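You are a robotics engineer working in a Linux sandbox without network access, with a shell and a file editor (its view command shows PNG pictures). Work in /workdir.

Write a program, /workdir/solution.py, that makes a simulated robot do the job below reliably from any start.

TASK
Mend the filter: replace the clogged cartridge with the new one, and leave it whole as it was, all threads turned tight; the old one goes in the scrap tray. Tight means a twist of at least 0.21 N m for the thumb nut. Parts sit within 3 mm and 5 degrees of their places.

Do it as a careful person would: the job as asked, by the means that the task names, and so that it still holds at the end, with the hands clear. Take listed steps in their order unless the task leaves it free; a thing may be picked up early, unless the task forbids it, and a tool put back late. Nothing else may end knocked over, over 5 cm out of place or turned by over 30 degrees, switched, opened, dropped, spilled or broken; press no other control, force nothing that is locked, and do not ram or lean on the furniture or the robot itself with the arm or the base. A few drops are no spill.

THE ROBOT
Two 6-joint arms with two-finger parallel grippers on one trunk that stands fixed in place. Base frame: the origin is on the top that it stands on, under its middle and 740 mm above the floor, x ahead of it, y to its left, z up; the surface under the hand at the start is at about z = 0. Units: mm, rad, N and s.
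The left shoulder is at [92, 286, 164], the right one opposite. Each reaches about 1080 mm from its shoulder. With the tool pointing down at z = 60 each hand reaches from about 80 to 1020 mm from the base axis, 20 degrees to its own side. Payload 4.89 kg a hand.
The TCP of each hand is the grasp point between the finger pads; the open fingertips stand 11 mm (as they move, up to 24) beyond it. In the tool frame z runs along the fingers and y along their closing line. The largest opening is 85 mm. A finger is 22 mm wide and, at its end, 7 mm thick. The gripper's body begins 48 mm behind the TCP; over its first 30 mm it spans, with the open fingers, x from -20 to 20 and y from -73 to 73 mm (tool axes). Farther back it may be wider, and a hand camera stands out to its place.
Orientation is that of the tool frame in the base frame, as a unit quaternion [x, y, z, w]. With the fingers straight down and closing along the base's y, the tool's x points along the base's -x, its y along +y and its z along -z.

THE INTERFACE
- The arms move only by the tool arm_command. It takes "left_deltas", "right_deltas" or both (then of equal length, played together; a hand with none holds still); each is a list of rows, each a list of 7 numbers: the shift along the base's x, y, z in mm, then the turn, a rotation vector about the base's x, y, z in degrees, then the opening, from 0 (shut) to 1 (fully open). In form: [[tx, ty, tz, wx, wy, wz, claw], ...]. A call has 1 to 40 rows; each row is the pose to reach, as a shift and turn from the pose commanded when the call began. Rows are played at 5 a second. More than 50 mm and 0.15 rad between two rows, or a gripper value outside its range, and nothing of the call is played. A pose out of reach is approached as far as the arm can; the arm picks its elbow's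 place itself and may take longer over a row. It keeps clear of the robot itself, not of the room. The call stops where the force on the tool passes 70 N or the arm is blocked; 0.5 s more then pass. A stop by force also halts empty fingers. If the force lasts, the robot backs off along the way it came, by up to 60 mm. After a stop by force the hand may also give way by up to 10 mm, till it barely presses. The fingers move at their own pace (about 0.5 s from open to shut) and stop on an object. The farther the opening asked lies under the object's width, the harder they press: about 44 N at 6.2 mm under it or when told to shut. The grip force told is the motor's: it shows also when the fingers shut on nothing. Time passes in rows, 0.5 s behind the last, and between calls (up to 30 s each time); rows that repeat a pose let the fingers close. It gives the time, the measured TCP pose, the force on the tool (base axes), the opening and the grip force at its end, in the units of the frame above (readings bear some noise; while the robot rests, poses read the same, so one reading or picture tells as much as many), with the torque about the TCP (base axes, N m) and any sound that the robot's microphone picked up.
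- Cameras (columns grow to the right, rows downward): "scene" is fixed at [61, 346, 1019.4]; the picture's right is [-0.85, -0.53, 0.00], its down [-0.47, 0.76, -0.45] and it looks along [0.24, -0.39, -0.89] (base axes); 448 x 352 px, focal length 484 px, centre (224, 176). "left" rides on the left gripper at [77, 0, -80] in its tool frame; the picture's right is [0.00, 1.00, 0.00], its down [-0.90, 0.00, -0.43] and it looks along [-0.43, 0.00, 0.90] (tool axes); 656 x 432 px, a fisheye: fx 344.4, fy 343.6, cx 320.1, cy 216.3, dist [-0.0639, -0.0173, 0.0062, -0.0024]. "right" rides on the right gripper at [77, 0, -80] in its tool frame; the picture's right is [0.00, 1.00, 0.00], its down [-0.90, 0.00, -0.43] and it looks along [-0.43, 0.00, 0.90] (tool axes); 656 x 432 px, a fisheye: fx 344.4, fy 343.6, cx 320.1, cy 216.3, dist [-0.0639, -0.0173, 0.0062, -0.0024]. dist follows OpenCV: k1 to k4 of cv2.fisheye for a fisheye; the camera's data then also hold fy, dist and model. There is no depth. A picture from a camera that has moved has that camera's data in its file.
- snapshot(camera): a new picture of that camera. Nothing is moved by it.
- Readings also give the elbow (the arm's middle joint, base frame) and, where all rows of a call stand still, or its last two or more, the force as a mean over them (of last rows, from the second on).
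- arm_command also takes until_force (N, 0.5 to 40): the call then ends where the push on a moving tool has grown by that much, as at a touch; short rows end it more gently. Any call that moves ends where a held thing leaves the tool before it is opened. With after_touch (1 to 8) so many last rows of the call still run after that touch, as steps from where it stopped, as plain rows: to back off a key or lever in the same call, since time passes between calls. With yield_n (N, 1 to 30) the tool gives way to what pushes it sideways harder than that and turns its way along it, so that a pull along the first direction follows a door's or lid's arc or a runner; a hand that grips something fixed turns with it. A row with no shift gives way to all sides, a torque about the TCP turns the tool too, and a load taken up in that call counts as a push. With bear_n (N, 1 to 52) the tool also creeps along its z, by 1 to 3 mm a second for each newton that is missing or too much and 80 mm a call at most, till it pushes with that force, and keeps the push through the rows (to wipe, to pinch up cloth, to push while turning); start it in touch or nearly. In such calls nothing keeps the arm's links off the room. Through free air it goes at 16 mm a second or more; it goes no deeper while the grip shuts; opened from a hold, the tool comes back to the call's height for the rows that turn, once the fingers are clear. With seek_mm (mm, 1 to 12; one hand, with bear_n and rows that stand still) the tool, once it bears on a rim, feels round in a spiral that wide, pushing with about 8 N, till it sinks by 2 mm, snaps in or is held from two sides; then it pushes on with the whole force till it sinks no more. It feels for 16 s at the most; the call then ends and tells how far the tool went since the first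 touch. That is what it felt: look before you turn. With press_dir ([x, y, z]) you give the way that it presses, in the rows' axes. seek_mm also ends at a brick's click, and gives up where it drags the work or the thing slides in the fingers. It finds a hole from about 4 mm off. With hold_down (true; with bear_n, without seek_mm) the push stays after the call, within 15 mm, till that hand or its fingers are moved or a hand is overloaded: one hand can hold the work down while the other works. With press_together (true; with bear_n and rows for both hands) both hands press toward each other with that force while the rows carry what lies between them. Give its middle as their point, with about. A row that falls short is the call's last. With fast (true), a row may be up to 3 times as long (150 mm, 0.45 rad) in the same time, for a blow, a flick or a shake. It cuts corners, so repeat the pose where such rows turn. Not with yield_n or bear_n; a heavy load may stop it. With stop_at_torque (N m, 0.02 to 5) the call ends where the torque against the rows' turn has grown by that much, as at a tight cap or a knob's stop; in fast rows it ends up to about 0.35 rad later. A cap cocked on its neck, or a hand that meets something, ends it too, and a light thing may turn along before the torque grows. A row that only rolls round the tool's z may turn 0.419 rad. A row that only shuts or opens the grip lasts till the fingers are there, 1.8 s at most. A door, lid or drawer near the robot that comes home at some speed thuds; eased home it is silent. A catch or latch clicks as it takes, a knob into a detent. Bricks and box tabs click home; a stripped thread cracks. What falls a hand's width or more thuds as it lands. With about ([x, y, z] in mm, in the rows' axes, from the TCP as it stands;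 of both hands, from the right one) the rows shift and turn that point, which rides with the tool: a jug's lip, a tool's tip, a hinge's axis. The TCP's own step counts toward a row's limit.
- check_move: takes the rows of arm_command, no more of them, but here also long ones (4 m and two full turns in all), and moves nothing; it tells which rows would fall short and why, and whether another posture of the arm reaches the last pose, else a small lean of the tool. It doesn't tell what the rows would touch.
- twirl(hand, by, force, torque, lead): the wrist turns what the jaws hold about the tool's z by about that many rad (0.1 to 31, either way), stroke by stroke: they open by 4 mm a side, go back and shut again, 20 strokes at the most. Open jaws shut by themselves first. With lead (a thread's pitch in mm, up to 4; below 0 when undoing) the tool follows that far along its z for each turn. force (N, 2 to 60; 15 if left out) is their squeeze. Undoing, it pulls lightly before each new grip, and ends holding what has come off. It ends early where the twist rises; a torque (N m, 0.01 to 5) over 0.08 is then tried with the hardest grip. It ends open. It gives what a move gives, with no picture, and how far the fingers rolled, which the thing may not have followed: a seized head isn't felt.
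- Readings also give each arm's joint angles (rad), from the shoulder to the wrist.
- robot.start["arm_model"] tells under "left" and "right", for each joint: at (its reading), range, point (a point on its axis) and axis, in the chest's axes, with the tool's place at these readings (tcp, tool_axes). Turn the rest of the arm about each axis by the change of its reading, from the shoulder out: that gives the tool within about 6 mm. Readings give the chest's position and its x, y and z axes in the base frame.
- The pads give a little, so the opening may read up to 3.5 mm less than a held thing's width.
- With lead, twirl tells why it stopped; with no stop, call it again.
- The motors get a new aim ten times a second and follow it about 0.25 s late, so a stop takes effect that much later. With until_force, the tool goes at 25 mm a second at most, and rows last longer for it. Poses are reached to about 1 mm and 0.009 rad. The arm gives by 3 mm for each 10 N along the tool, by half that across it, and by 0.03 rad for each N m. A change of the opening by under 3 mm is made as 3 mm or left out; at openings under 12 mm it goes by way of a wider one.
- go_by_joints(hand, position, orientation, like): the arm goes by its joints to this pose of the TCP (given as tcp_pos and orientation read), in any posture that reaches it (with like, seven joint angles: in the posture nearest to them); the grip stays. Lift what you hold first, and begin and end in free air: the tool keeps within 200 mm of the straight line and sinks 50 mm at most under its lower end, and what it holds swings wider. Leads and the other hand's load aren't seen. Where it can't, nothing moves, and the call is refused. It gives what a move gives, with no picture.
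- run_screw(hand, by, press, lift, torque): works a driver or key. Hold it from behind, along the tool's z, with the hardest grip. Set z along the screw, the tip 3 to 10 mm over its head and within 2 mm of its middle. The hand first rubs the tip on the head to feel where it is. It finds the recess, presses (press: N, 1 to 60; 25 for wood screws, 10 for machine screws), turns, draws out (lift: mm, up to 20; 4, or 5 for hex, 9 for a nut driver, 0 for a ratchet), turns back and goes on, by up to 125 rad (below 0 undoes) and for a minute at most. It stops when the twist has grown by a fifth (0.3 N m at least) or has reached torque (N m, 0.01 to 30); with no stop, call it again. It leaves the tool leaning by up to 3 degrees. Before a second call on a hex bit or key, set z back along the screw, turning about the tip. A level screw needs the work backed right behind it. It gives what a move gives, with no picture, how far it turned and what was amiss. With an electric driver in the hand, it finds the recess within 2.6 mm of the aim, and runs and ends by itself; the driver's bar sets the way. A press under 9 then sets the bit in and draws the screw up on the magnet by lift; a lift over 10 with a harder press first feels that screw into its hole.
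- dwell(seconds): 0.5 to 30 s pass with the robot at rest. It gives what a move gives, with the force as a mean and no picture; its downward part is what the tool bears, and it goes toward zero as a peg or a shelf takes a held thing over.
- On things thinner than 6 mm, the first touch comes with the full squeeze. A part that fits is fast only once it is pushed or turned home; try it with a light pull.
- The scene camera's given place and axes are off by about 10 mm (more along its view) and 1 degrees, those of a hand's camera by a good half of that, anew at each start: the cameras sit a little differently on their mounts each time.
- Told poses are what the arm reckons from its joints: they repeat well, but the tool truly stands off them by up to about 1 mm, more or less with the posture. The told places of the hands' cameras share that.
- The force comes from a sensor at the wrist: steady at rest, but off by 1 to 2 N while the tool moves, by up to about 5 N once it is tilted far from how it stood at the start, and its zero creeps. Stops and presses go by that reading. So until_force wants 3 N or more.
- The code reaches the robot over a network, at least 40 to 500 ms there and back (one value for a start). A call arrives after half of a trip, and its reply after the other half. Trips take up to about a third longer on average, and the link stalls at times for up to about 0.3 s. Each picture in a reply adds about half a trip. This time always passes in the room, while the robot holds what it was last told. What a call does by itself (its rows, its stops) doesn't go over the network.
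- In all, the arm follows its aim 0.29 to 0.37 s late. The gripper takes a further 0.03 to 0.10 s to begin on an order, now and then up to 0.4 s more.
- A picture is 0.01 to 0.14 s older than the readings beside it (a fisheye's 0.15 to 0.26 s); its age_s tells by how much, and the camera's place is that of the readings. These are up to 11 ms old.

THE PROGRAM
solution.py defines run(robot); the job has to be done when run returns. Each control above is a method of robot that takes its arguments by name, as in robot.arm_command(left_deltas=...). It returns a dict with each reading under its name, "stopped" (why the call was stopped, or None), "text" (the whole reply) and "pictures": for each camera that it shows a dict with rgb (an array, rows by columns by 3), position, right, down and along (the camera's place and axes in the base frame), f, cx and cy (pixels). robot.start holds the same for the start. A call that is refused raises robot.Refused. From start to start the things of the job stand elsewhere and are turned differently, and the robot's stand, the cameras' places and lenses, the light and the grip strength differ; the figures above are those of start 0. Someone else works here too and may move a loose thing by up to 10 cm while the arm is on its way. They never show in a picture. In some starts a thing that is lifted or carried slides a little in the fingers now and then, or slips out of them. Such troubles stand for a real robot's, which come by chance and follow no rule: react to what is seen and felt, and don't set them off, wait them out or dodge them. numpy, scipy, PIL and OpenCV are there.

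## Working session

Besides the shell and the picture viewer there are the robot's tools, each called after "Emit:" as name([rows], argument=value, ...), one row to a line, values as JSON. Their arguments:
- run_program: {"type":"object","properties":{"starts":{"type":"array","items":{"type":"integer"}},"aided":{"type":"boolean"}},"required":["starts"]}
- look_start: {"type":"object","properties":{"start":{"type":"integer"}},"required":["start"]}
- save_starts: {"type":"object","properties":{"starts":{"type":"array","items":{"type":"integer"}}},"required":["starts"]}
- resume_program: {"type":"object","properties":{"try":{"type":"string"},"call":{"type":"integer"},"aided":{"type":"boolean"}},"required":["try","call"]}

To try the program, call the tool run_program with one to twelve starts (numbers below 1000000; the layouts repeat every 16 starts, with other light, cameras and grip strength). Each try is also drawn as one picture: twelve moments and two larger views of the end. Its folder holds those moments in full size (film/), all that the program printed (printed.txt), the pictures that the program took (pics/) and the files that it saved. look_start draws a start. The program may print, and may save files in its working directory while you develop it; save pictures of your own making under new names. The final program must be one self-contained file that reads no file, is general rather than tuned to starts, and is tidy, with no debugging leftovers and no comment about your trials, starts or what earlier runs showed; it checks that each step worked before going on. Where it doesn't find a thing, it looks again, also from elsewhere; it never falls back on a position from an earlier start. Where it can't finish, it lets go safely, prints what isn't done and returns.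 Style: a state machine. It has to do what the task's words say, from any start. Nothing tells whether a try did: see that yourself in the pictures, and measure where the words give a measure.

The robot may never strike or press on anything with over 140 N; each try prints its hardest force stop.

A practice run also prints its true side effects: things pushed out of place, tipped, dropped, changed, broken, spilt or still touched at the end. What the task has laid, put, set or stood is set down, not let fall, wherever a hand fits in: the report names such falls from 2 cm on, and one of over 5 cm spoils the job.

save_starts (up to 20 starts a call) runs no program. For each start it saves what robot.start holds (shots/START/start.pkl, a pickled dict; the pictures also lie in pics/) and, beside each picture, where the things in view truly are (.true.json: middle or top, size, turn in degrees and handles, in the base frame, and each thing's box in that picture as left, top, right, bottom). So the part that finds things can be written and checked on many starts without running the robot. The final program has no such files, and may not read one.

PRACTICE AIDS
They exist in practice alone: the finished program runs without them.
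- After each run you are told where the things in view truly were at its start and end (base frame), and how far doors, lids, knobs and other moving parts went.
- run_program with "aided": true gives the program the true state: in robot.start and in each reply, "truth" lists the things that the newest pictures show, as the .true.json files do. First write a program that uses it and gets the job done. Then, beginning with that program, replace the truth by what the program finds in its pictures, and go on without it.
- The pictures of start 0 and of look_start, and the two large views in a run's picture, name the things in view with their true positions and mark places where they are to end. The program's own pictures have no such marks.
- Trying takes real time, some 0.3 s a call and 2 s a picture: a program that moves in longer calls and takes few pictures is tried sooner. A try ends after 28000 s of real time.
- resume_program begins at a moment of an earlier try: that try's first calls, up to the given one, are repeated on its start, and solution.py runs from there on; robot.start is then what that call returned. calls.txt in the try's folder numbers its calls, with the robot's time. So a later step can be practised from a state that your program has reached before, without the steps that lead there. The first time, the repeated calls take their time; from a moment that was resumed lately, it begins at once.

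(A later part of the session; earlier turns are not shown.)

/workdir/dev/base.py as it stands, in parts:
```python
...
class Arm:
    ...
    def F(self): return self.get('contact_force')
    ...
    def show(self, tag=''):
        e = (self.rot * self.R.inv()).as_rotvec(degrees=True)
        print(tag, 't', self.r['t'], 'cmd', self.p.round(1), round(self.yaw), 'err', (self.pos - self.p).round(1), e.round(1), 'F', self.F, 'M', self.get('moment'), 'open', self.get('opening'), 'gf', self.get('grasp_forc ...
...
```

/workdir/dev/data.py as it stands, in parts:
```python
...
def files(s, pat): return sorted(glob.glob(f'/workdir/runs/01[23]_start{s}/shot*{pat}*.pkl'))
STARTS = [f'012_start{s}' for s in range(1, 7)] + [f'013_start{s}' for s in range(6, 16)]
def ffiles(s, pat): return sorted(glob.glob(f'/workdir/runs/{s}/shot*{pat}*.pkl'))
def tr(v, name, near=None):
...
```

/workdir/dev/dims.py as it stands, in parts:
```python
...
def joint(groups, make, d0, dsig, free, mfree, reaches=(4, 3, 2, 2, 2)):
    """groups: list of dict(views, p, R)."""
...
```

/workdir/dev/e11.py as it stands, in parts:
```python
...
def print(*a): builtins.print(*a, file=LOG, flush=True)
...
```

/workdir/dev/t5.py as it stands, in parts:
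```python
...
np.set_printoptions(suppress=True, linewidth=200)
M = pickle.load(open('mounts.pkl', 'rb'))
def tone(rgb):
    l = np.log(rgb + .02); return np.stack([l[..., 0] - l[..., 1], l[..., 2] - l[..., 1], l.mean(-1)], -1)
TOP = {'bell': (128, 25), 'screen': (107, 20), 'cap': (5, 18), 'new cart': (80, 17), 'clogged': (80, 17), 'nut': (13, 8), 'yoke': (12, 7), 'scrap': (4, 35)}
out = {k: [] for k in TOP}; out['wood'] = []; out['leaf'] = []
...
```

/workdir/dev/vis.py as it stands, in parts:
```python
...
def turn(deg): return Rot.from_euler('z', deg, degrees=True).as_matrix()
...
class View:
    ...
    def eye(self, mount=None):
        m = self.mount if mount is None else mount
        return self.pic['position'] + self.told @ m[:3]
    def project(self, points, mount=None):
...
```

View /workdir/pics/v.png

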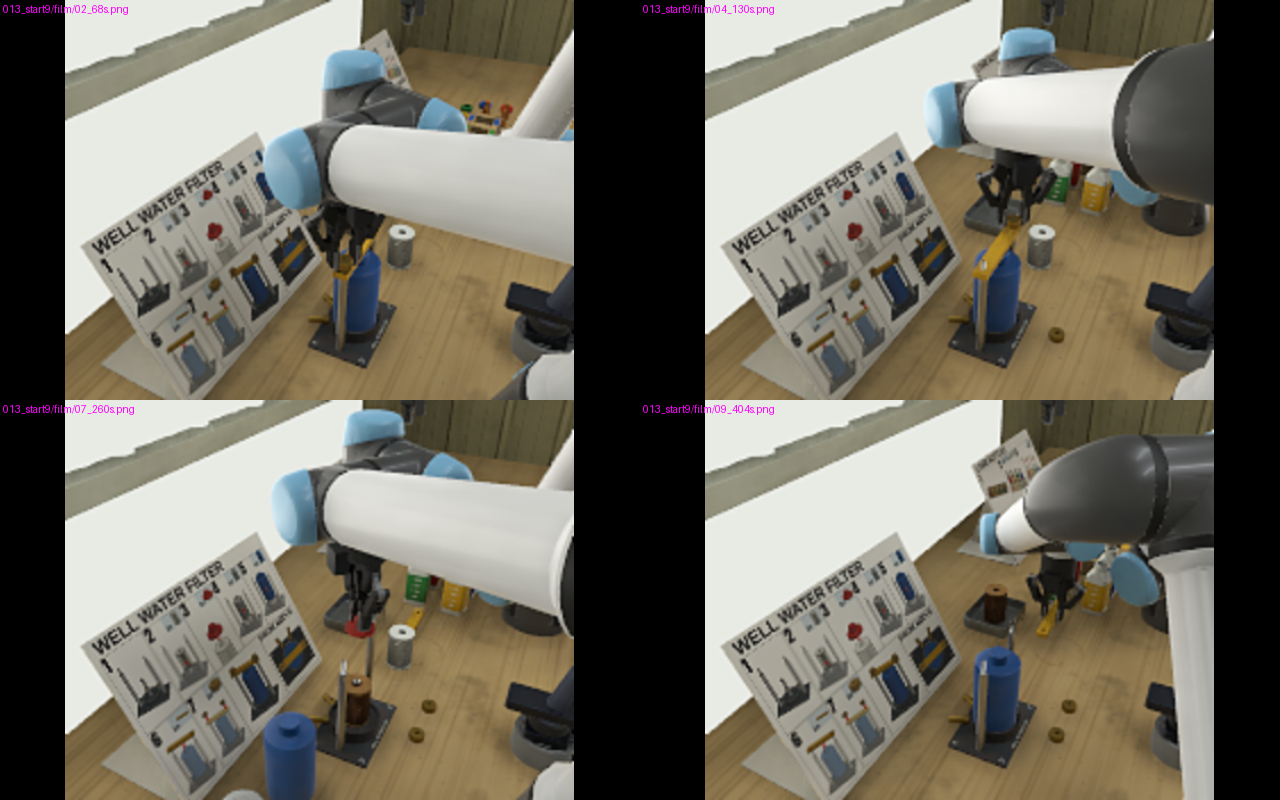

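```bash
mkdir -p /workdir/src && cd /workdir/src && cat > a_geometry.py <<'E'
"""Mend the water filter: strip it, scrap the clogged cartridge, and rebuild it round the new one.

The left hand does the work and looks through its own camera. Lengths are in mm, angles in
degrees, and the place of a thing is the middle of its foot in the base frame.
"""
from dataclasses import dataclass, field

import cv2
import numpy as np
from scipy.spatial.transform import Rotation

UP = np.array([0.0, 0.0, 1.0])


# ---------------------------------------------------------------------------- geometry

def unit(v):
    return v / np.maximum(np.linalg.norm(v, axis=-1, keepdims=True), 1e-9)


def spin(x=0.0, y=0.0, z=0.0):
    return Rotation.from_rotvec([x, y, z], degrees=True).as_matrix()


def heading(axes):
    """The turn about the vertical, read off the y axis."""
    return float(np.degrees(np.arctan2(-axes[0, 1], axes[1, 1])))


def wrap(angle, period=360.0):
    return (angle + period / 2) % period - period / 2


def apart(a, b):
    """Level distance."""
    return np.linalg.norm(np.asarray(a)[..., :2] - np.asarray(b)[..., :2], axis=-1)


def lattice(*spans, step):
    """Points that fill a rectangle or a box, its faces included."""
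    ticks = [np.linspace(a, b, int(np.ceil(abs(b - a) / step)) + 1) for a, b in spans]
    return np.stack(np.meshgrid(*ticks, indexing="ij"), -1).reshape(-1, len(spans))


def circle(radius, z, count, y=0.0):
    a = np.linspace(0, 2 * np.pi, count, endpoint=False)
    return np.column_stack([radius * np.cos(a), y + radius * np.sin(a), np.full(count, float(z))])


class Shape:
    """A solid in its own frame.

    drums: (y, radius, bottom, top); boxes: (half x, half y, bottom, top);
    rings: (y, radius, z), the rims of holes and chamfers.
    """

    def __init__(self, drums=(), boxes=(), rings=()):
        self.drums, self.boxes, self.rings = drums, boxes, rings
        pieces = [lattice((-a, a), (-b, b), (low, high), step=4) for a, b, low, high in boxes]
        for y, radius, low, high in drums:
            pieces += [circle(r, z, int(1.6 * r) + 1, y) for r in np.arange(radius, 0, -4)
                       for z in np.linspace(low, high, 2 if r < radius else int((high - low) / 4) + 2)]
        self.cloud = np.vstack(pieces)
        self.height = self.cloud[:, 2].max()

    def holds(self, points):
        x, y, z = np.moveaxis(points, -1, 0)
        inside = np.zeros(x.shape, bool)
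        for c, radius, low, high in self.drums:
            inside |= (np.hypot(x, y - c) < radius - 0.1) & (z > low + 0.1) & (z < high - 0.1)
        for a, b, low, high in self.boxes:
            inside |= (abs(x) < a - 0.1) & (abs(y) < b - 0.1) & (z > low + 0.1) & (z < high - 0.1)
        return inside

    def edges(self, eye, step=2.0):
        """Points on the edges and outlines that show from eye, with their directions."""
        rings, lines = list(self.rings), []
        for y, radius, low, high in self.drums:
            rings += [(y, radius, low), (y, radius, high)]
            away = np.hypot(eye[0], eye[1] - y)
            if away > radius:
                for side in (-1, 1):
                    a = np.arctan2(eye[1] - y, eye[0]) + side * np.arccos(radius / away)
                    at = radius * np.cos(a), y + radius * np.sin(a)
                    lines.append(((*at, low), (*at, high), 2 * step))
        for a, b, low, high in self.boxes:
            for z in (low, high):
                corners = [(a, b, z), (-a, b, z), (-a, -b, z), (a, -b, z)]
                lines += [(corners[k - 1], corners[k], step) for k in range(4)]
        points, directions = [], []
        for y, radius, z in rings:
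            points.append(circle(radius, z, max(16, int(2 * np.pi * radius / step)), y))
            directions.append(unit(np.cross(UP, points[-1] - [0, y, z])))
        for start, end, spacing in lines:
            run = np.subtract(end, start)
            count = max(1, int(np.linalg.norm(run) / spacing))
            points.append(start + np.outer((np.arange(count) + 0.5) / count, run))
            directions.append(np.tile(unit(run), (count, 1)))
        points, directions = np.vstack(points), np.vstack(directions)
        rays = points[:, None] + unit(eye - points)[:, None] * np.geomspace(0.5, 220, 48)[:, None]
        shown = ~self.holds(rays).any(1)
        return points[shown], directions[shown]


E
cat > b_things.py <<'E'
# ---------------------------------------------------------------------------- the things

@dataclass(frozen=True, eq=False)
class Kind:
    """What a thing looks like and how it is held."""
    shape: Shape
    tint: tuple             # log red/green and log blue/green against the table's wood
    spread: tuple           # how far the tint may stray
    spots: np.ndarray       # points that show the tint from above
    round: bool = True
    width: float = 0.0      # between the pads
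    grip: float = 0.0       # the TCP's height over the foot
    gap: float = 0.0        # the opening to come down with


STUD_Y = 62.0
STUD_TOP = 199.0
YOKE_SPOTS = lattice((-7, 7), (-42, 42), (12, 12), step=14)
GREY = (-0.175, 0.34), (0.07, 0.10)
CARTRIDGE = Shape(drums=[(0, 26, 0, 80)], rings=[(0, 6.9, 80)])

NUT = Kind(Shape(drums=[(0, 13.1, 0, 13)], rings=[(0, 2.8, 13)]),
           (0.04, -0.40), (0.08, 0.13), circle(8, 13, 10), width=27.5, grip=25.5, gap=46)
YOKE = Kind(Shape(boxes=[(12, 76, 0, 12)], rings=[(STUD_Y, 3.5, 12), (-STUD_Y, 3.5, 12)]),
            (0.08, -0.74), (0.10, 0.22), YOKE_SPOTS, round=False, width=24, grip=25, gap=46)
BELL = Kind(Shape(drums=[(0, 38.8, 1, 126.5), (0, 15.6, 128, 147.7)]),
            (-0.45, 0.73), (0.20, 0.20), circle(28, 128, 12), width=32, grip=154, gap=56)
SCREEN = Kind(Shape(drums=[(0, 30.9, 0, 105), (0, 8.4, 107, 122)]),
              *GREY, circle(22, 107, 12), width=18, grip=134, gap=44)
CAP = Kind(Shape(drums=[(0, 24, 1, 5.2), (0, 10.7, 5.2, 20.1)]),
           (0.82, 0.24), (0.25, 0.15), circle(17, 5, 12), width=22, grip=32, gap=46)
NEW = Kind(CARTRIDGE, *GREY, circle(17, 80, 12), width=51, grip=78, gap=74)
CLOGGED = Kind(CARTRIDGE, (0.14, -0.10), (0.06, 0.09), circle(17, 80, 12), width=51, grip=78, gap=74)
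TRAY = Kind(Shape(boxes=[(65, 55, 0, 30)]),
            *GREY, lattice((-45, 45), (-36, 36), (15, 15), step=24), round=False)
FILTER = Kind(Shape(drums=[(STUD_Y, 13.5, 185, 197.1), (-STUD_Y, 13.5, 185, 197.1), (0, 39, 28, 149.8)],
                    boxes=[(12, 75.8, 173, 185), (54.8, 79.6, 0, 5)],
                    rings=[(STUD_Y, 2.95, 197.1), (-STUD_Y, 2.95, 197.1)]),
              YOKE.tint, YOKE.spread, YOKE_SPOTS + 173 * UP, round=False)
FRAME = Shape(drums=[(STUD_Y, 7, 0, STUD_TOP), (-STUD_Y, 7, 0, STUD_TOP), (0, 6, 0, 113), (0, 46, 0, 32)],
              boxes=[(55, 80, 0, 6), (85, 40, 0, 24)])


E
cat > c_vision.py <<'E'
# ---------------------------------------------------------------------------- seeing

def sample(image, pixels):
    flat = pixels.reshape(-1, 2).astype(np.float32)
    table = np.resize(flat, (len(flat) // 4096 + 1, 4096, 2) if len(flat) > 4096 else (1, max(len(flat), 1), 2))
    values = cv2.remap(image, table, None, cv2.INTER_LINEAR, borderMode=cv2.BORDER_CONSTANT)
    return values.reshape(-1, *image.shape[2:])[:len(flat)].reshape(*pixels.shape[:-1], *image.shape[2:])


def fingertip(opening):
    """How far the fingertips stand beyond the TCP."""
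    return float(np.interp(opening, [20, 28, 40, 52, 70, 85], [24.4, 24.0, 22.9, 20.9, 16.5, 11.4]))


class Camera:
    """What is learnt about the hand camera: the error of its mount and the wood's tint in its light."""

    def __init__(self):
        self.mount = np.zeros(6)
        self.woods = []


class View:
    """One fisheye picture, with the hand's pose when it was taken."""

    def __init__(self, camera, picture, tcp, axes, opening):
        self.camera, self.picture = camera, picture
        self.told = Rotation.from_matrix(np.column_stack(
            [picture["right"], picture["down"], picture["along"]])).as_matrix()
        rgb = picture["rgb"].astype(np.float32) / 255
        self.lab = cv2.GaussianBlur(cv2.cvtColor(rgb, cv2.COLOR_RGB2Lab), (0, 0), 0.8)
        self.open = np.zeros(rgb.shape[:2], np.float32)
        cv2.circle(self.open, (int(picture["cx"]), int(picture["cy"])), 322, 1.0, -1)
        self.open[:3] = self.open[-3:] = 0
        half, tip = opening / 2, fingertip(opening)
        finger = [(half, tip + 1), (half + 10, tip + 1), (half + 16, tip - 42), (half, tip - 42)]
        linkage = [(half - 2, tip - 40), (half + 24, tip - 36), (73, -66), (60, -90), (5, -90)]
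        for side in (-1, 1):
            for outline, depth in ((finger, 12), (linkage, 20)):
                corners = [(x, side * y, z) for y, z in outline for x in (-depth, depth)]
                self.paint(self.open, tcp + np.array(corners) @ axes.T, 0.0)

        light = np.log(cv2.GaussianBlur(rgb, (0, 0), 1.2) + 0.02)
        tint = light[..., [0, 2]] - light[..., [1]]
        self.lit = light.mean(-1) > -2.4
        warm = (self.open > 0) & self.lit & (tint[..., 0] > tint[..., 1] + 0.25)
        if warm.any():
            camera.woods.append(np.median(tint[warm], axis=0))
        self.tint = tint - np.median(camera.woods or [np.zeros(2)], axis=0).astype(np.float32)

    def eye(self, mount=None):
        return self.picture["position"] + self.told @ (self.camera.mount if mount is None else mount)[:3]

    def project(self, points, mount=None):
        mount, lens = self.camera.mount if mount is None else mount, self.picture
        q = (points - self.eye(mount)) @ (self.told @ spin(*mount[3:]))
        r = np.maximum(np.hypot(q[..., 0], q[..., 1]), 1e-6)
        angle = np.minimum(np.arctan2(r, q[..., 2]), 1.4)
        scale = angle * np.polyval([*lens["dist"][::-1], 1.0], angle ** 2) / r
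        return np.stack([lens["cx"] + lens["f"] * q[..., 0] * scale,
                         lens["cy"] + lens["fy"] * q[..., 1] * scale], -1)

    def paint(self, image, points, value, rim=0):
        """Fill the outline of a convex set of points."""
        hull = cv2.convexHull(np.round(self.project(points)).astype(np.int32))
        cv2.fillConvexPoly(image, hull, value)
        if rim:
            cv2.polylines(image, [hull], True, value, 2 * rim)

    def likeness(self, tint, spread):
        stray = (((self.tint - np.float32(tint)) / np.float32(spread)) ** 2).sum(-1)
        return np.exp(-0.5 * stray) * self.lit * self.open

    def tinted(self, kind, spots):
        """How well the spots (last but one axis) show the kind's tint, from 0 to 1."""
        pixels = self.project(spots)
        shown = np.maximum(sample(self.open, pixels).sum(-1), 0.6 * spots.shape[-2])
        return sample(self.likeness(kind.tint, kind.spread), pixels).sum(-1) / shown

    def outlined(self, points, directions):
        """How well the picture's edges run along the given ones (last but one axis), up to 1."""
        gx, gy = (cv2.Sobel(self.lab, cv2.CV_32F, *order, scale=0.125) for order in ((1, 0), (0, 1)))
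        xx, yy, xy = (cv2.GaussianBlur((a * b).sum(-1), (0, 0), 1.5) for a, b in ((gx, gx), (gy, gy), (gx, gy)))
        grain = np.dstack([yy - xx, -2 * xy]) * (self.open / (xx + yy + 2.0))[..., None]
        pixels = self.project(points)
        tx, ty = np.moveaxis(unit(self.project(points + directions) - pixels), -1, 0)
        return (sample(grain, pixels) * np.stack([tx * tx - ty * ty, 2 * tx * ty], -1)).sum(-1).mean(-1)

    def match(self, points, directions, reach):
        """The best edge within reach pixels of each point: its place, normal and weight, and if it could show."""
        pixels = self.project(points)
        along = unit(self.project(points + 0.5 * directions) - pixels)
        normal = along[:, ::-1] * [1, -1]
        steps = np.arange(-reach - 1.5, reach + 1.6, 0.5)
        across = pixels[:, None] + steps[:, None] * normal[:, None]
        profile = sum(sample(self.lab, across + k * along[:, None]) for k in (-1.5, 0, 1.5)) / 3
        slope = np.linalg.norm(profile[:, 2:] - profile[:, :-2], axis=2)
        slope *= sample(self.open, across[:, 1:-1]) > 0.99
        before, middle, after, steps = slope[:, :-2], slope[:, 1:-1], slope[:, 2:], steps[2:-2]
        peak = (middle > before) & (middle >= after) & (before > 0) & (after > 0)
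        merit = peak * middle / (middle + 4) * np.exp(-0.5 * (steps / reach) ** 2)
        best = np.arange(len(merit)), merit.argmax(1)
        a, b, c = before[best], middle[best], after[best]
        offset = steps[best[1]] + 0.25 * np.clip((a - c) / np.minimum(a - 2 * b + c, -1e-6), -1, 1)
        shown = sample(self.open, pixels) > 0.99
        return pixels + offset[:, None] * normal, normal, shown * peak[best] * b * b / (b * b + 6), shown


@dataclass
class Sighting:
    place: np.ndarray
    axes: np.ndarray
    quality: float          # the share of the outline that is met by an edge
    tinted: float
    mount: np.ndarray

    @property
    def sure(self):
        return self.quality > 0.36 and self.tinted > 0.4


def fit(views, kind, place, axes, slack, mount_slack=(0,) * 6, reaches=(8, 6, 4, 3, 2, 2)):
    """Fit a thing's edges to the pictures.

    slack: how far it may shift along and turn about its own axes; mount_slack: the same for the camera.
    """
    sigma = np.array([*slack, *mount_slack], float)
    free = np.flatnonzero(sigma)
    prior = 4 / sigma[free] ** 2
    change = np.zeros(12)

    def pose(c):
        return place + axes @ c[:3], axes @ spin(*c[3:6]), views[0].camera.mount + c[6:]

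    def misses(c):
        p, r, mount = pose(c)
        return np.concatenate([((view.project(p + points @ r.T, mount) - pixels) * normal).sum(1)
                               for view, points, pixels, normal, _, _ in matches])

    camera, told = views[0].camera, views[0].camera.mount
    for reach in reaches:
        p, r, camera.mount = pose(change)
        matches = []
        for view in views:
            points, directions = kind.shape.edges((view.eye() - p) @ r)
            matches.append((view, points, *view.match(p + points @ r.T, directions @ r.T, reach)))
        camera.mount = told
        weight, shown = (np.concatenate([m[k] for m in matches]) for k in (4, 5))
        miss = misses(change)
        slopes = np.column_stack([(misses(change + 0.05 * np.eye(12)[k]) - miss) / 0.05 for k in free])
        step = np.zeros(len(free))
        for _ in range(4):
            trust = weight / (1 + (3 * (miss + slopes @ step) / reach) ** 2) ** 2
            step = -np.linalg.solve(slopes.T @ (trust[:, None] * slopes) + np.diag(prior),
                                    slopes.T @ (trust * miss) + prior * change[free])
        change[free] += step
    p, r, mount = pose(change)
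    quality = (weight * np.exp(-0.5 * misses(change) ** 2)).sum() / max(shown.sum(), 0.4 * len(shown))
    return Sighting(p, r, quality, max(view.tinted(kind, p + kind.spots @ r.T) for view in views), mount)


def guesses(view, kind, centre, radius, count=4):
    """The likeliest upright poses of a thing within radius of centre and at its height, best first."""
    step = 2.0 if kind.round else 3.0
    places = centre + lattice((-radius, radius), (-radius, radius), (0, 0), step=step)
    core = kind.spots if kind.round else circle(5, kind.spots[0, 2], 4)
    places = places[view.tinted(kind, places[:, None] + core[::1 + len(core) // 6]) > 0.3]
    points, directions = kind.shape.edges(1e4 * UP, step=4.0)
    top = points[:, 2] > kind.spots[0, 2] - 8
    points, directions = (edge[top][::1 + top.sum() // 90] for edge in (points, directions))
    turns = np.array([spin(z=a) for a in ([0] if kind.round else range(0, 180, 4))])
    spots = np.einsum("tij,sj->tsi", turns, kind.spots)
    tinted = np.array([view.tinted(kind, places[:, None] + s) for s in spots])
    t, k = np.unravel_index(np.argsort(-tinted, axis=None)[:12000], tinted.shape)
    score = tinted[t, k] * view.outlined(places[k, None] + np.einsum("nij,sj->nsi", turns[t], points),
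                                         np.einsum("nij,sj->nsi", turns[t], directions))
    found = []
    while len(found) < count and score.size and score.max() > 0.05:
        best = score.argmax()
        found.append((places[k[best]], turns[t[best]]))
        score[apart(places[k], places[k[best]]) < 15] = 0
    return found


def search(view, kind, centre, radius):
    """Sure sightings of an upright thing within radius of centre, best first."""
    slack = (10, 10, 0, 0, 0, 0 if kind.round else 5)
    seen = [fit([view], kind, *guess, slack, reaches=(5, 3, 2, 2)) for guess in guesses(view, kind, centre, radius)]
    return sorted((s for s in seen if s.sure), key=lambda s: -s.quality)


E
cd ../dev && cat > core.py <<'E'
import glob, sys, pickle
_src = ''.join(open(f).read() for f in sorted(glob.glob('/workdir/src/[a-z]_*.py')))
exec(compile(_src, 'core_src', 'exec'), globals())
import time
np.set_printoptions(suppress=True, linewidth=200)
STARTS = [f'012_start{s}' for s in range(1, 7)] + [f'013_start{s}' for s in range(6, 16)]
def ffiles(s, pat=''): return sorted(glob.glob(f'/workdir/runs/{s}/shot*{pat}*.pkl'))
def load(f, cam):
    d = pickle.load(open(f, 'rb'))
    R = Rotation.from_quat(d['quat']).as_matrix()
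    v = View(cam, d['pic'], np.array(d['pos']), R, d['opening'])
    v.truth = d['truth']; v.name = '/'.join(f.split('/')[-2:]); v.tcp = np.array(d['pos']); v.axes = R; v.tag = d['tag']; v.opening = d['opening']
    return v
def tr(v, name, near=None):
    t = [t for t in v.truth if name in t['name'] and 'centre' in t]
    if near is not None: t.sort(key=lambda t: np.linalg.norm(np.array(t['centre']) - near))
    return t[0] if t else None
def draw(v, shape=None, p=None, R=None, scale=2, crop=True, mask=False, pad=15):
    im = np.ascontiguousarray(v.picture['rgb'][:, :, ::-1]).copy()
    if mask: im[v.open < .5] = im[v.open < .5] // 2 + np.array([0, 60, 0], np.uint8)
    im = cv2.resize(im, None, fx=scale, fy=scale, interpolation=cv2.INTER_CUBIC)
    if shape is not None:
        P, T = shape.edges((v.eye() - p) @ R)
        uv = (v.project(p + P @ R.T) + .5) * scale - .5
        for u in uv: cv2.circle(im, (int(round(u[0])), int(round(u[1]))), 1 if scale > 2 else 0, (0, 255, 0), -1)
        if crop:
            lo = np.maximum(uv.min(0) - pad * scale, 0).astype(int); hi = (uv.max(0) + pad * scale).astype(int)
            if im[lo[1]:hi[1], lo[0]:hi[0]].size: im = im[lo[1]:hi[1], lo[0]:hi[0]]
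    return np.ascontiguousarray(im[::-1, ::-1])
def sheet(out, ims, cols, size=None):
    if size: ims = [cv2.resize(i, None, fx=min(size[0] / i.shape[1], size[1] / i.shape[0]), fy=min(size[0] / i.shape[1], size[1] / i.shape[0]), interpolation=cv2.INTER_AREA) for i in ims]
    h = max(i.shape[0] for i in ims); w = max(i.shape[1] for i in ims)
    ims = [np.pad(i, ((0, h - i.shape[0]), (0, w - i.shape[1]), (0, 0))) for i in ims]
    while len(ims) % cols: ims.append(np.zeros_like(ims[0]))
    cv2.imwrite(out, np.vstack([np.hstack(ims[i:i + cols]) for i in range(0, len(ims), cols)]))
NAMES = {'nut': NUT, 'yoke': YOKE, 'bell': BELL, 'screen': SCREEN, 'cap': CAP, 'new cart': NEW, 'clogged': CLOGGED, 'tray': TRAY}
E
cat > t6.py <<'E'
from core import *
M = pickle.load(open('mounts.pkl', 'rb'))
for s in STARTS[::2]:
    cam = Camera(); vs = [load(f, cam) for f in ffiles(s, 'survey')]
    t = time.time(); out = []
    for v in vs:
        for g in guesses(v, FILTER, np.array([320, 100, 0.]), 400, 2):
            x = fit([v], FILTER, *g, (15, 15, 0, 0, 0, 5), (6, 6, 10, .7, .7, .7), reaches=(12, 10, 8, 6, 4, 3, 2))
            out.append((x.place[:2].round().tolist(), round(heading(x.axes)), round(x.quality, 2), round(float(x.tinted), 2)))
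    print(s, round(time.time() - t, 1), str(out).replace('np.float64', ''))
    cam.mount = M[s][0][:6]
    for name in ('new cart', 'tray'):
        t = time.time(); out = []
        for v in vs:
            k = NAMES[name]
            for g in guesses(v, k, np.array([320, 50, 0.]), 400, 3):
                x = fit([v], k, *g, (10, 10, 0, 0, 0, 0 if k.round else 5), reaches=(5, 3, 2, 2))
                T = [tr(u, name) for u in vs if tr(u, name)][0]
                out.append(('T' if apart(x.place, T['centre']) < 10 else 'f', round(float(apart(x.place, T['centre']))), round(float(x.quality), 2), round(float(x.tinted), 2)))
        print('   ', name, round(time.time() - t, 1), out)
E
time python3 t6.py
```

```text
012_start1 1.4 [([315.0, 97.0], 0, (0.77), 0.84), ([314.0, 95.0], 0, (0.77), 0.88), ([314.0, 97.0], 0, (0.73), 0.81), ([310.0, 122.0], 0, (0.29), 0.78), ([313.0, 98.0], 0, (0.77), 0.94), ([323.0, 111.0], -180, (0.44), 0.5), ([313.0, 97.0], 0, (0.79), 0.77), ([313.0, 100.0], 0, (0.79), 0.82)]
    new cart 0.9 [('T', 5, 0.84, 1.0), ('f', 566, 0.27, 0.95), ('f', 124, 0.28, 0.93), ('T', 2, 0.81, 1.0), ('f', 513, 0.36, 0.92), ('f', 532, 0.22, 0.94), ('T', 2, 0.83, 1.0), ('f', 455, 0.27, 0.9), ('f', 565, 0.23, 0.95), ('T', 3, 0.97, 1.0), ('f', 519, 0.32, 0.93), ('f', 437, 0.26, 0.89)]
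    tray 2.4 [('T', 5, 0.59, 0.94), ('T', 3, 0.46, 0.97), ('f', 10, 0.44, 0.95), ('T', 3, 0.44, 0.95), ('f', 13, 0.31, 0.88), ('f', 594, 0.37, 0.83), ('T', 2, 0.49, 0.95), ('f', 15, 0.46, 0.97), ('f', 17, 0.35, 0.73), ('T', 2, 0.4, 0.94), ('f', 14, 0.31, 0.96), ('f', 10, 0.33, 0.96)]
012_start3 1.2 [([309.0, 92.0], 0, (0.79), 0.91), ([309.0, 103.0], 0, (0.72), 0.88), ([309.0, 90.0], 0, (0.78), 0.66), ([307.0, 122.0], 0, (0.38), 0.75), ([310.0, 89.0], 0, (0.74), 0.52), ([310.0, 115.0], 179, (0.36), 0.46), ([312.0, 90.0], 0, (0.78), 0.87), ([312.0, 88.0], 0, (0.78), 0.86)]
    new cart 0.9 [('T', 3, 0.77, 0.99), ('f', 449, 0.33, 0.84), ('f', 305, 0.24, 0.66), ('T', 1, 0.81, 1.0), ('f', 544, 0.3, 0.96), ('f', 452, 0.39, 0.92), ('T', 1, 0.82, 1.0), ('f', 492, 0.35, 0.8), ('f', 14, 0.18, 0.83), ('T', 0, 0.84, 0.99), ('f', 573, 0.27, 0.91), ('f', 460, 0.27, 0.78)]
    tray 2.8 [('f', 412, 0.44, 0.8), ('f', 429, 0.45, 0.8), ('f', 405, 0.41, 0.79), ('T', 3, 0.4, 0.86), ('f', 14, 0.36, 0.89), ('f', 16, 0.26, 0.93), ('T', 3, 0.46, 0.97), ('f', 18, 0.38, 0.87), ('f', 11, 0.35, 0.96), ('T', 3, 0.54, 0.92), ('f', 13, 0.32, 0.93), ('f', 14, 0.25, 0.93)]
012_start5 1.2 [([301.0, 89.0], 0, (0.73), 0.66), ([300.0, 87.0], 0, (0.73), 0.68), ([300.0, 90.0], 0, (0.66), 0.57), ([289.0, 63.0], 180, (0.27), 0.47), ([301.0, 89.0], 0, (0.66), 0.42), ([298.0, 59.0], 180, (0.38), 0.53), ([302.0, 90.0], 0, (0.72), 0.61), ([302.0, 92.0], 0, (0.72), 0.7)]
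    new cart 0.9 [('f', 134, 0.34, 0.93), ('f', 115, 0.31, 0.96), ('f', 558, 0.21, 0.94), ('T', 1, 0.75, 1.0), ('f', 13, 0.17, 0.84), ('f', 353, 0.2, 0.84), ('T', 1, 0.81, 1.0), ('f', 14, 0.19, 0.88), ('f', 184, 0.14, 0.96), ('f', 336, 0.13, 0.94), ('f', 149, 0.2, 0.75), ('f', 200, 0.2, 0.98)]
    tray 3.2 [('f', 430, 0.31, 0.81), ('f', 450, 0.48, 0.87), ('f', 612, 0.23, 0.83), ('T', 2, 0.41, 0.96), ('f', 13, 0.32, 0.97), ('f', 20, 0.35, 0.79), ('T', 3, 0.37, 0.94), ('f', 17, 0.3, 0.94), ('f', 14, 0.31, 0.96), ('T', 0, 0.4, 0.96), ('f', 16, 0.25, 0.98), ('f', 15, 0.28, 0.97)]
013_start6 0.9 [([316.0, 91.0], 0, (0.81), 0.96), ([317.0, 81.0], 0, (0.47), 0.92), ([317.0, 91.0], 0, (0.77), 0.95), ([316.0, 63.0], 180, (0.38), 0.8), ([318.0, 91.0], 0, (0.78), 0.79), ([318.0, 59.0], 0, (0.37), 0.69)]
    new cart 0.6 [('T', 1, 0.83, 0.97), ('f', 461, 0.26, 0.92), ('f', 389, 0.28, 0.86), ('T', 0, 0.83, 0.99), ('f', 255, 0.3, 0.84), ('f', 258, 0.33, 0.8), ('T', 0, 0.83, 1.0), ('f', 276, 0.18, 0.98), ('f', 225, 0.23, 0.86)]
    tray 1.8 [('T', 3, 0.47, 0.69), ('f', 617, 0.31, 0.76), ('f', 337, 0.4, 0.75), ('T', 1, 0.52, 0.97), ('f', 19, 0.43, 0.79), ('f', 15, 0.4, 0.9), ('T', 2, 0.52, 0.95), ('f', 12, 0.46, 0.96), ('f', 12, 0.31, 0.96)]
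013_start8 0.9 [([314.0, 91.0], 0, (0.78), 0.9), ([314.0, 115.0], 0, (0.38), 0.75), ([311.0, 91.0], 0, (0.73), 0.78), ([312.0, 66.0], 0, (0.34), 0.67), ([311.0, 89.0], 0, (0.75), 0.89), ([311.0, 92.0], 0, (0.75), 0.89)]
    new cart 0.6 [('T', 3, 0.72, 1.0), ('f', 508, 0.3, 0.88), ('f', 444, 0.27, 0.82), ('T', 1, 0.81, 1.0), ('f', 13, 0.2, 0.76), ('f', 344, 0.24, 0.82), ('T', 1, 0.84, 1.0), ('f', 108, 0.23, 0.66), ('f', 13, 0.22, 0.81)]
    tray 2.2 [('T', 4, 0.51, 0.94), ('T', 5, 0.52, 0.94), ('T', 2, 0.4, 0.96), ('T', 3, 0.38, 0.9), ('f', 16, 0.3, 0.91), ('f', 11, 0.29, 0.89), ('T', 0, 0.43, 0.9), ('f', 12, 0.31, 0.89), ('f', 13, 0.36, 0.91)]
013_start10 0.9 [([311.0, 105.0], -1, (0.8), 0.91), ([310.0, 118.0], 0, (0.74), 0.82), ([313.0, 102.0], -1, (0.74), 0.63), ([313.0, 129.0], 179, (0.33), 0.53), ([315.0, 104.0], -1, (0.79), 0.82), ([315.0, 65.0], -1, (0.36), 0.72)]
    new cart 0.6 [('T', 4, 0.74, 0.97), ('f', 188, 0.27, 0.96), ('f', 172, 0.27, 0.92), ('T', 1, 0.79, 0.99), ('f', 420, 0.32, 0.84), ('f', 449, 0.32, 0.84), ('T', 2, 0.84, 1.0), ('f', 476, 0.27, 0.92), ('f', 512, 0.36, 0.96)]
    tray 2.1 [('T', 6, 0.5, 0.95), ('T', 2, 0.44, 0.97), ('f', 20, 0.28, 0.85), ('T', 1, 0.46, 0.93), ('f', 21, 0.35, 0.77), ('f', 13, 0.35, 0.93), ('T', 5, 0.46, 0.95), ('f', 15, 0.39, 0.97), ('T', 8, 0.38, 0.96)]
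013_start12 0.9 [([314.0, 90.0], 0, (0.78), 0.94), ([316.0, 81.0], 0, (0.61), 0.9), ([312.0, 91.0], 0, (0.71), 0.91), ([312.0, 63.0], 0, (0.34), 0.76), ([312.0, 91.0], 0, (0.76), 0.82), ([312.0, 85.0], 0, (0.68), 0.76)]
    new cart 0.6 [('f', 263, 0.4, 0.94), ('f', 395, 0.28, 0.82), ('f', 230, 0.21, 0.83), ('T', 1, 0.82, 1.0), ('f', 566, 0.31, 0.9), ('f', 423, 0.36, 0.91), ('f', 529, 0.26, 0.88), ('f', 486, 0.31, 0.82), ('f', 501, 0.27, 0.94)]
    tray 2.4 [('f', 323, 0.31, 0.91), ('f', 346, 0.28, 0.92), ('f', 344, 0.26, 0.92), ('T', 1, 0.36, 0.93), ('f', 16, 0.32, 0.94), ('T', 9, 0.29, 0.94), ('T', 3, 0.39, 0.89), ('f', 10, 0.39, 0.92), ('f', 11, 0.34, 0.91)]
013_start14 0.9 [([307.0, 150.0], 0, (0.71), 0.96), ([308.0, 183.0], 0, (0.31), 0.82), ([309.0, 148.0], -1, (0.66), 0.69), ([310.0, 177.0], 179, (0.29), 0.63), ([310.0, 149.0], 0, (0.71), 0.82), ([310.0, 152.0], 0, (0.72), 0.83)]
    new cart 0.6 [('f', 673, 0.21, 0.79), ('f', 638, 0.2, 0.84), ('f', 651, 0.18, 0.82), ('T', 1, 0.74, 1.0), ('f', 538, 0.38, 0.9), ('f', 517, 0.4, 0.9), ('T', 0, 0.75, 1.0), ('f', 553, 0.32, 0.92), ('f', 532, 0.34, 0.94)]
    tray 2.1 [('T', 7, 0.44, 0.97), ('f', 17, 0.3, 0.87), ('f', 18, 0.42, 0.77), ('T', 2, 0.4, 0.96), ('f', 17, 0.21, 0.75), ('f', 16, 0.22, 0.96), ('T', 4, 0.4, 0.97), ('f', 12, 0.33, 0.98), ('f', 15, 0.27, 0.98)]
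real	0m33.892s
user	0m34.085s
sys	0m1.752s
```

```bash
cd /workdir/dev && cat > t7.py <<'E'
from core import *
M = pickle.load(open('mounts.pkl', 'rb')); ims = []
for s, pat in (('013_start9', '002_'), ('013_start9', 'hover_yoke'), ('013_start14', '003_'), ('013_start10', 'left_clog'), ('013_start12', '002_'), ('013_start15', 'overtray')):
    cam = Camera(); cam.mount = M[s][0][:6]; v = load(ffiles(s, pat)[-1], cam); t = tr(v, 'tray')
    ims.append(draw(v, TRAY.shape, np.array([*t['centre'][:2], 0]), spin(z=t['yaw']), 4))
sheet('/workdir/pics/v.png', ims, 3, (600, 520))
E
python3 t7.py
```

```text
(no output)
```

View /workdir/pics/v.png

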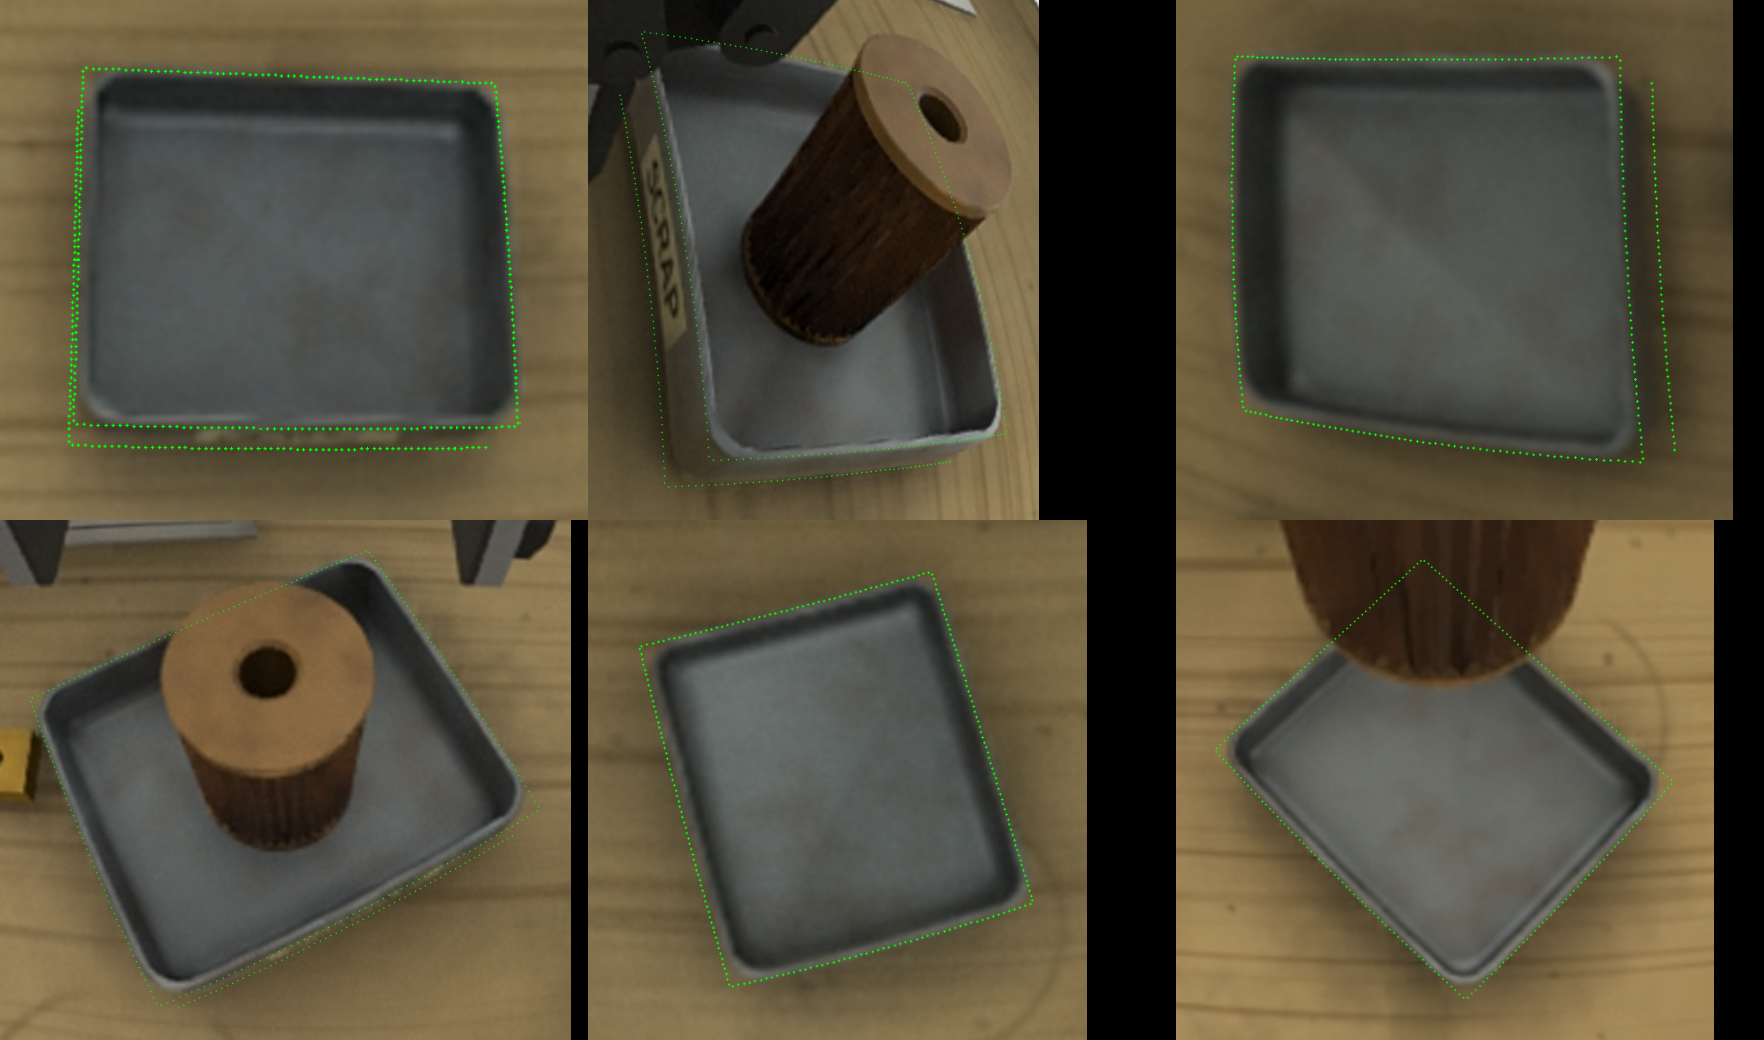

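```bash
cd /workdir/dev && cat > t8.py <<'E'
from dims import *
M = pickle.load(open('mounts.pkl', 'rb')); G = []
for s in STARTS:
    for f in ffiles(s, 'survey') + ffiles(s, 'calib'):
        v = load(f, M[s][0]); t = tr(v, 'tray')
        if t and np.linalg.norm(np.array(t['centre'][:2]) - v.tcp[:2]) < 250: G.append(dict(views=[v], p=np.array([*t['centre'][:2], 0.]), R=turn(t['yaw'])))
print(len(G))
joint(G, lambda a, b, h, lo: Shape(boxes=[(a, b, lo, h)]), dict(a=63, b=53, h=29, lo=3), {}, (1, 1, 0, 0, 0, 1), (0,) * 7, reaches=(4, 3, 3, 2, 2))
E
python3 t8.py
cd ../src && python3 - <<'E'
s=open('c_vision.py').read()
s=s.replace('''    def outlined(self''','''    def stands_out(self, kind, place, axes):
        """Whether the kind's tint ends at the thing's outline."""
        halo = np.zeros_like(self.open)
        points = place + kind.shape.cloud @ axes.T
        self.paint(halo, points, 1.0, rim=12)
        self.paint(halo, points, 0.0, rim=4)
        return (halo * self.likeness(kind.tint, kind.spread)).sum() < 0.45 * (halo * self.open).sum()

    def outlined(self''')
s=s.replace("return sorted((s for s in seen if s.sure), key=lambda s: -s.quality)","return sorted((s for s in seen if s.sure and view.stands_out(kind, s.place, s.axes)), key=lambda s: -s.quality)")
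open('c_vision.py','w').write(s)
E
```

```text
71
4 0.398 {'a': 63.1, 'b': 52.99, 'h': 29.29, 'lo': 3.56}
3 0.433 {'a': 63.13, 'b': 52.96, 'h': 29.41, 'lo': 3.51}
3 0.443 {'a': 63.15, 'b': 52.94, 'h': 29.53, 'lo': 3.53}
2 0.456 {'a': 63.14, 'b': 52.88, 'h': 29.7, 'lo': 3.27}
2 0.46 {'a': 63.1, 'b': 52.79, 'h': 29.92, 'lo': 3.04}
```

```bash
cd /workdir/dev && sed -i 's/TRAY = Kind(Shape(boxes=\[(65, 55, 0, 30)\])/TRAY = Kind(Shape(boxes=[(63, 53, 3, 30)])/' ../src/b_things.py && sed -i 's/self.quality > 0.36 and/self.quality > 0.25 and/' ../src/c_vision.py && cat > t9.py <<'E'
from core import *
import sys
M = pickle.load(open('mounts.pkl', 'rb')); res = []
for s in STARTS[int(sys.argv[1])::2]:
    cam = Camera(); cam.mount = M[s][0][:6]
    for f in ffiles(s):
        if not any(k in f for k in ('survey', 'left', 'lost', 'done', '003_')): continue
        v = load(f, cam)
        for name, k in NAMES.items():
            if name == 'tray' and not any(k in f for k in ('survey', 'left_clog', '003_', 'done')): continue
            c = np.array([*(v.eye()[:2] + v.told[:2, 2] * 100), 0.]); rad = min(300, v.eye()[2] * .8)
            T = [t for t in v.truth if name in t['name'] and 'centre' in t and t['foot_top_z'][0] < 5 and t['tilt'] < 3]
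            seen = search(v, k, c, rad); hit = set()
            for x in seen:
                d = [apart(x.place, t['centre']) for t in T]
                ok = len(d) and min(d) < (12 if name == 'tray' else 6)
                if ok: hit.add(int(np.argmin(d)))
                res.append((name, 'T' if ok else 'F', x.quality, x.tinted, min(d) if d else 999, v.name, x.place.round()))
            for i, t in enumerate(T):
                p = np.array([*t['centre'][:2], 0]); P = p + k.shape.cloud[::7] @ spin(z=t['yaw'] + (90 if name == 'yoke' else 0)).T
                if i not in hit and abs(p - c).max() < rad - 5 and sample(v.open, v.project(P)).mean() > .95: res.append((name, 'M', 0, 0, 0, v.name, p))
pickle.dump(res, open(f'res{sys.argv[1]}.pkl', 'wb'))
E
export OMP_NUM_THREADS=1; time (python3 t9.py 0 & python3 t9.py 1; wait); cat > t9b.py <<'E'
import pickle, numpy as np
res = pickle.load(open('res0.pkl', 'rb')) + pickle.load(open('res1.pkl', 'rb'))
for name in ('nut', 'yoke', 'bell', 'screen', 'cap', 'new cart', 'clogged', 'tray'):
    T = np.array([r[2:5] for r in res if r[0] == name and r[1] == 'T']); F = sorted([r for r in res if r[0] == name and r[1] == 'F'], key=lambda r: -r[2]); Ms = [r for r in res if r[0] == name and r[1] == 'M']
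    print(name, 'T', len(T), 'q', np.percentile(T[:, 0], [0, 5, 50]).round(2), 'tint', np.percentile(T[:, 1], [0, 5, 50]).round(2), 'err', np.percentile(T[:, 2], [50, 95]).round(1), 'F', len(F), 'M', len(Ms))
    for r in F[:5]: print('     F', round(r[2], 2), round(float(r[3]), 2), round(r[4]), r[5], r[6])
    for r in Ms[:4]: print('     M', r[5], r[6])
E
python3 t9b.py
```

```text
nut T 95 q [0.57 0.62 0.77] tint [0.74 0.8  0.94] err [0.8 1.6] F 184 M 0
     F 0.6 0.57 219 013_start13/shot038_lost.pkl [412.  11.   0.]
     F 0.55 0.42 136 013_start15/shot051_left_yoke.pkl [566. 141.   0.]
     F 0.54 0.5 137 013_start8/shot044_left_screen.pkl [495. -64.   0.]
     F 0.54 0.42 307 013_start9/shot043_left_screen.pkl [506. -35.   0.]
     F 0.53 0.57 140 013_start8/shot040_left_cap.pkl [498. -66.   0.]
yoke T 24 q [0.58 0.6  0.81] tint [0.42 0.73 0.88] err [1.2 2.1] F 297 M 0
     F 0.71 0.42 999 013_start13/shot038_lost.pkl [423. -68.   0.]
     F 0.7 0.68 18 013_start7/shot030_lost.pkl [188.  59.   0.]
     F 0.7 0.41 999 013_start13/shot038_lost.pkl [421. -51.   0.]
     F 0.68 0.89 19 013_start10/shot035_left_newcart.pkl [400. -41.   0.]
     F 0.68 0.94 19 013_start10/shot043_left_screen.pkl [401. -41.   0.]
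bell T 20 q [0.36 0.55 0.64] tint [0.55 0.7  0.83] err [0.9 1.9] F 93 M 0
     F 0.37 0.5 999 013_start15/shot002_survey.pkl [311. 140.   0.]
     F 0.36 0.45 999 013_start7/shot000_survey.pkl [310.  96.   0.]
     F 0.35 0.49 999 013_start14/shot002_survey.pkl [310. 139.   0.]
     F 0.35 0.44 999 012_start2/shot000_survey.pkl [310.  96.   0.]
     F 0.35 0.5 999 012_start6/shot000_survey.pkl [310.  95.   0.]
screen T 12 q [0.5  0.52 0.6 ] tint [0.92 0.94 0.98] err [0.8 1. ] F 90 M 0
     F 0.42 0.87 999 013_start10/shot001_survey.pkl [ 328. -354.    0.]
     F 0.4 0.93 999 013_start15/shot001_survey.pkl [ 327. -308.    0.]
     F 0.4 0.75 999 013_start9/shot002_survey.pkl [ 238. -368.    0.]
     F 0.39 0.57 999 013_start11/shot002_survey.pkl [ 238. -381.    0.]
     F 0.39 0.92 999 013_start15/shot002_survey.pkl [ 334. -317.    0.]
cap T 14 q [0.65 0.65 0.71] tint [0.88 0.9  0.94] err [0.9 1.9] F 4 M 0
     F 0.53 0.78 999 013_start7/shot030_lost.pkl [190. 166.   0.]
     F 0.41 0.76 999 013_start7/shot029_lost.pkl [189. 167.   0.]
     F 0.36 0.67 999 013_start8/shot035_left_newcart.pkl [192. 165.   0.]
     F 0.33 0.96 999 013_start8/shot026_left_cap.pkl [196. 160.   0.]
new cart T 54 q [0.56 0.6  0.8 ] tint [0.68 0.78 1.  ] err [1.1 2.3] F 115 M 0
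     F 0.45 0.93 339 013_start15/shot001_survey.pkl [ 250. -324.    0.]
     F 0.43 0.93 350 012_start6/shot003_survey.pkl [ 338. -367.    0.]
     F 0.43 0.92 312 013_start15/shot001_survey.pkl [ 346. -324.    0.]
     F 0.42 0.86 329 013_start7/shot002_survey.pkl [ 239. -368.    0.]
     F 0.42 0.88 330 013_start13/shot002_survey.pkl [ 338. -399.    0.]
clogged T 26 q [0.42 0.57 0.68] tint [0.53 0.58 0.83] err [2.2 3.1] F 7 M 2
     F 0.47 0.88 999 013_start7/shot030_lost.pkl [313. 100.   0.]
     F 0.36 0.44 17 013_start12/shot039_left_cap.pkl [ 321. -126.    0.]
     F 0.33 0.48 18 013_start12/shot043_left_screen.pkl [ 321. -125.    0.]
     F 0.32 0.5 18 013_start12/shot047_left_bell.pkl [ 321. -125.    0.]
     F 0.27 0.87 999 013_start7/shot029_lost.pkl [317. 101.   0.]
     M 013_start9/shot055_done.pkl [ 440. -222.    0.]
     M 013_start13/shot031_left_clogged.pkl [ 372. -180.    0.]
tray T 62 q [0.27 0.29 0.53] tint [0.77 0.79 0.95] err [ 2.3 11.8] F 209 M 17
     F 0.56 0.96 999 013_start9/shot001_survey.pkl [ 439. -224.    0.]
     F 0.53 0.87 999 012_start3/shot001_survey.pkl [350. -99.   0.]
     F 0.5 0.88 17 013_start15/shot002_survey.pkl [241. -69.   0.]
     F 0.5 0.81 999 012_start4/shot001_survey.pkl [ 418. -126.    0.]
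     F 0.49 0.94 13 013_start15/shot002_survey.pkl [253. -77.   0.]
     M 013_start8/shot031_left_clogged.pkl [ 389. -220.    0.]
     M 013_start8/shot057_done.pkl [ 389. -220.    0.]
     M 013_start10/shot031_left_clogged.pkl [ 398. -223.    0.]
     M 013_start10/shot055_done.pkl [ 398. -223.    0.]
real	1m26.351s
user	2m39.720s
sys	0m8.815s
```

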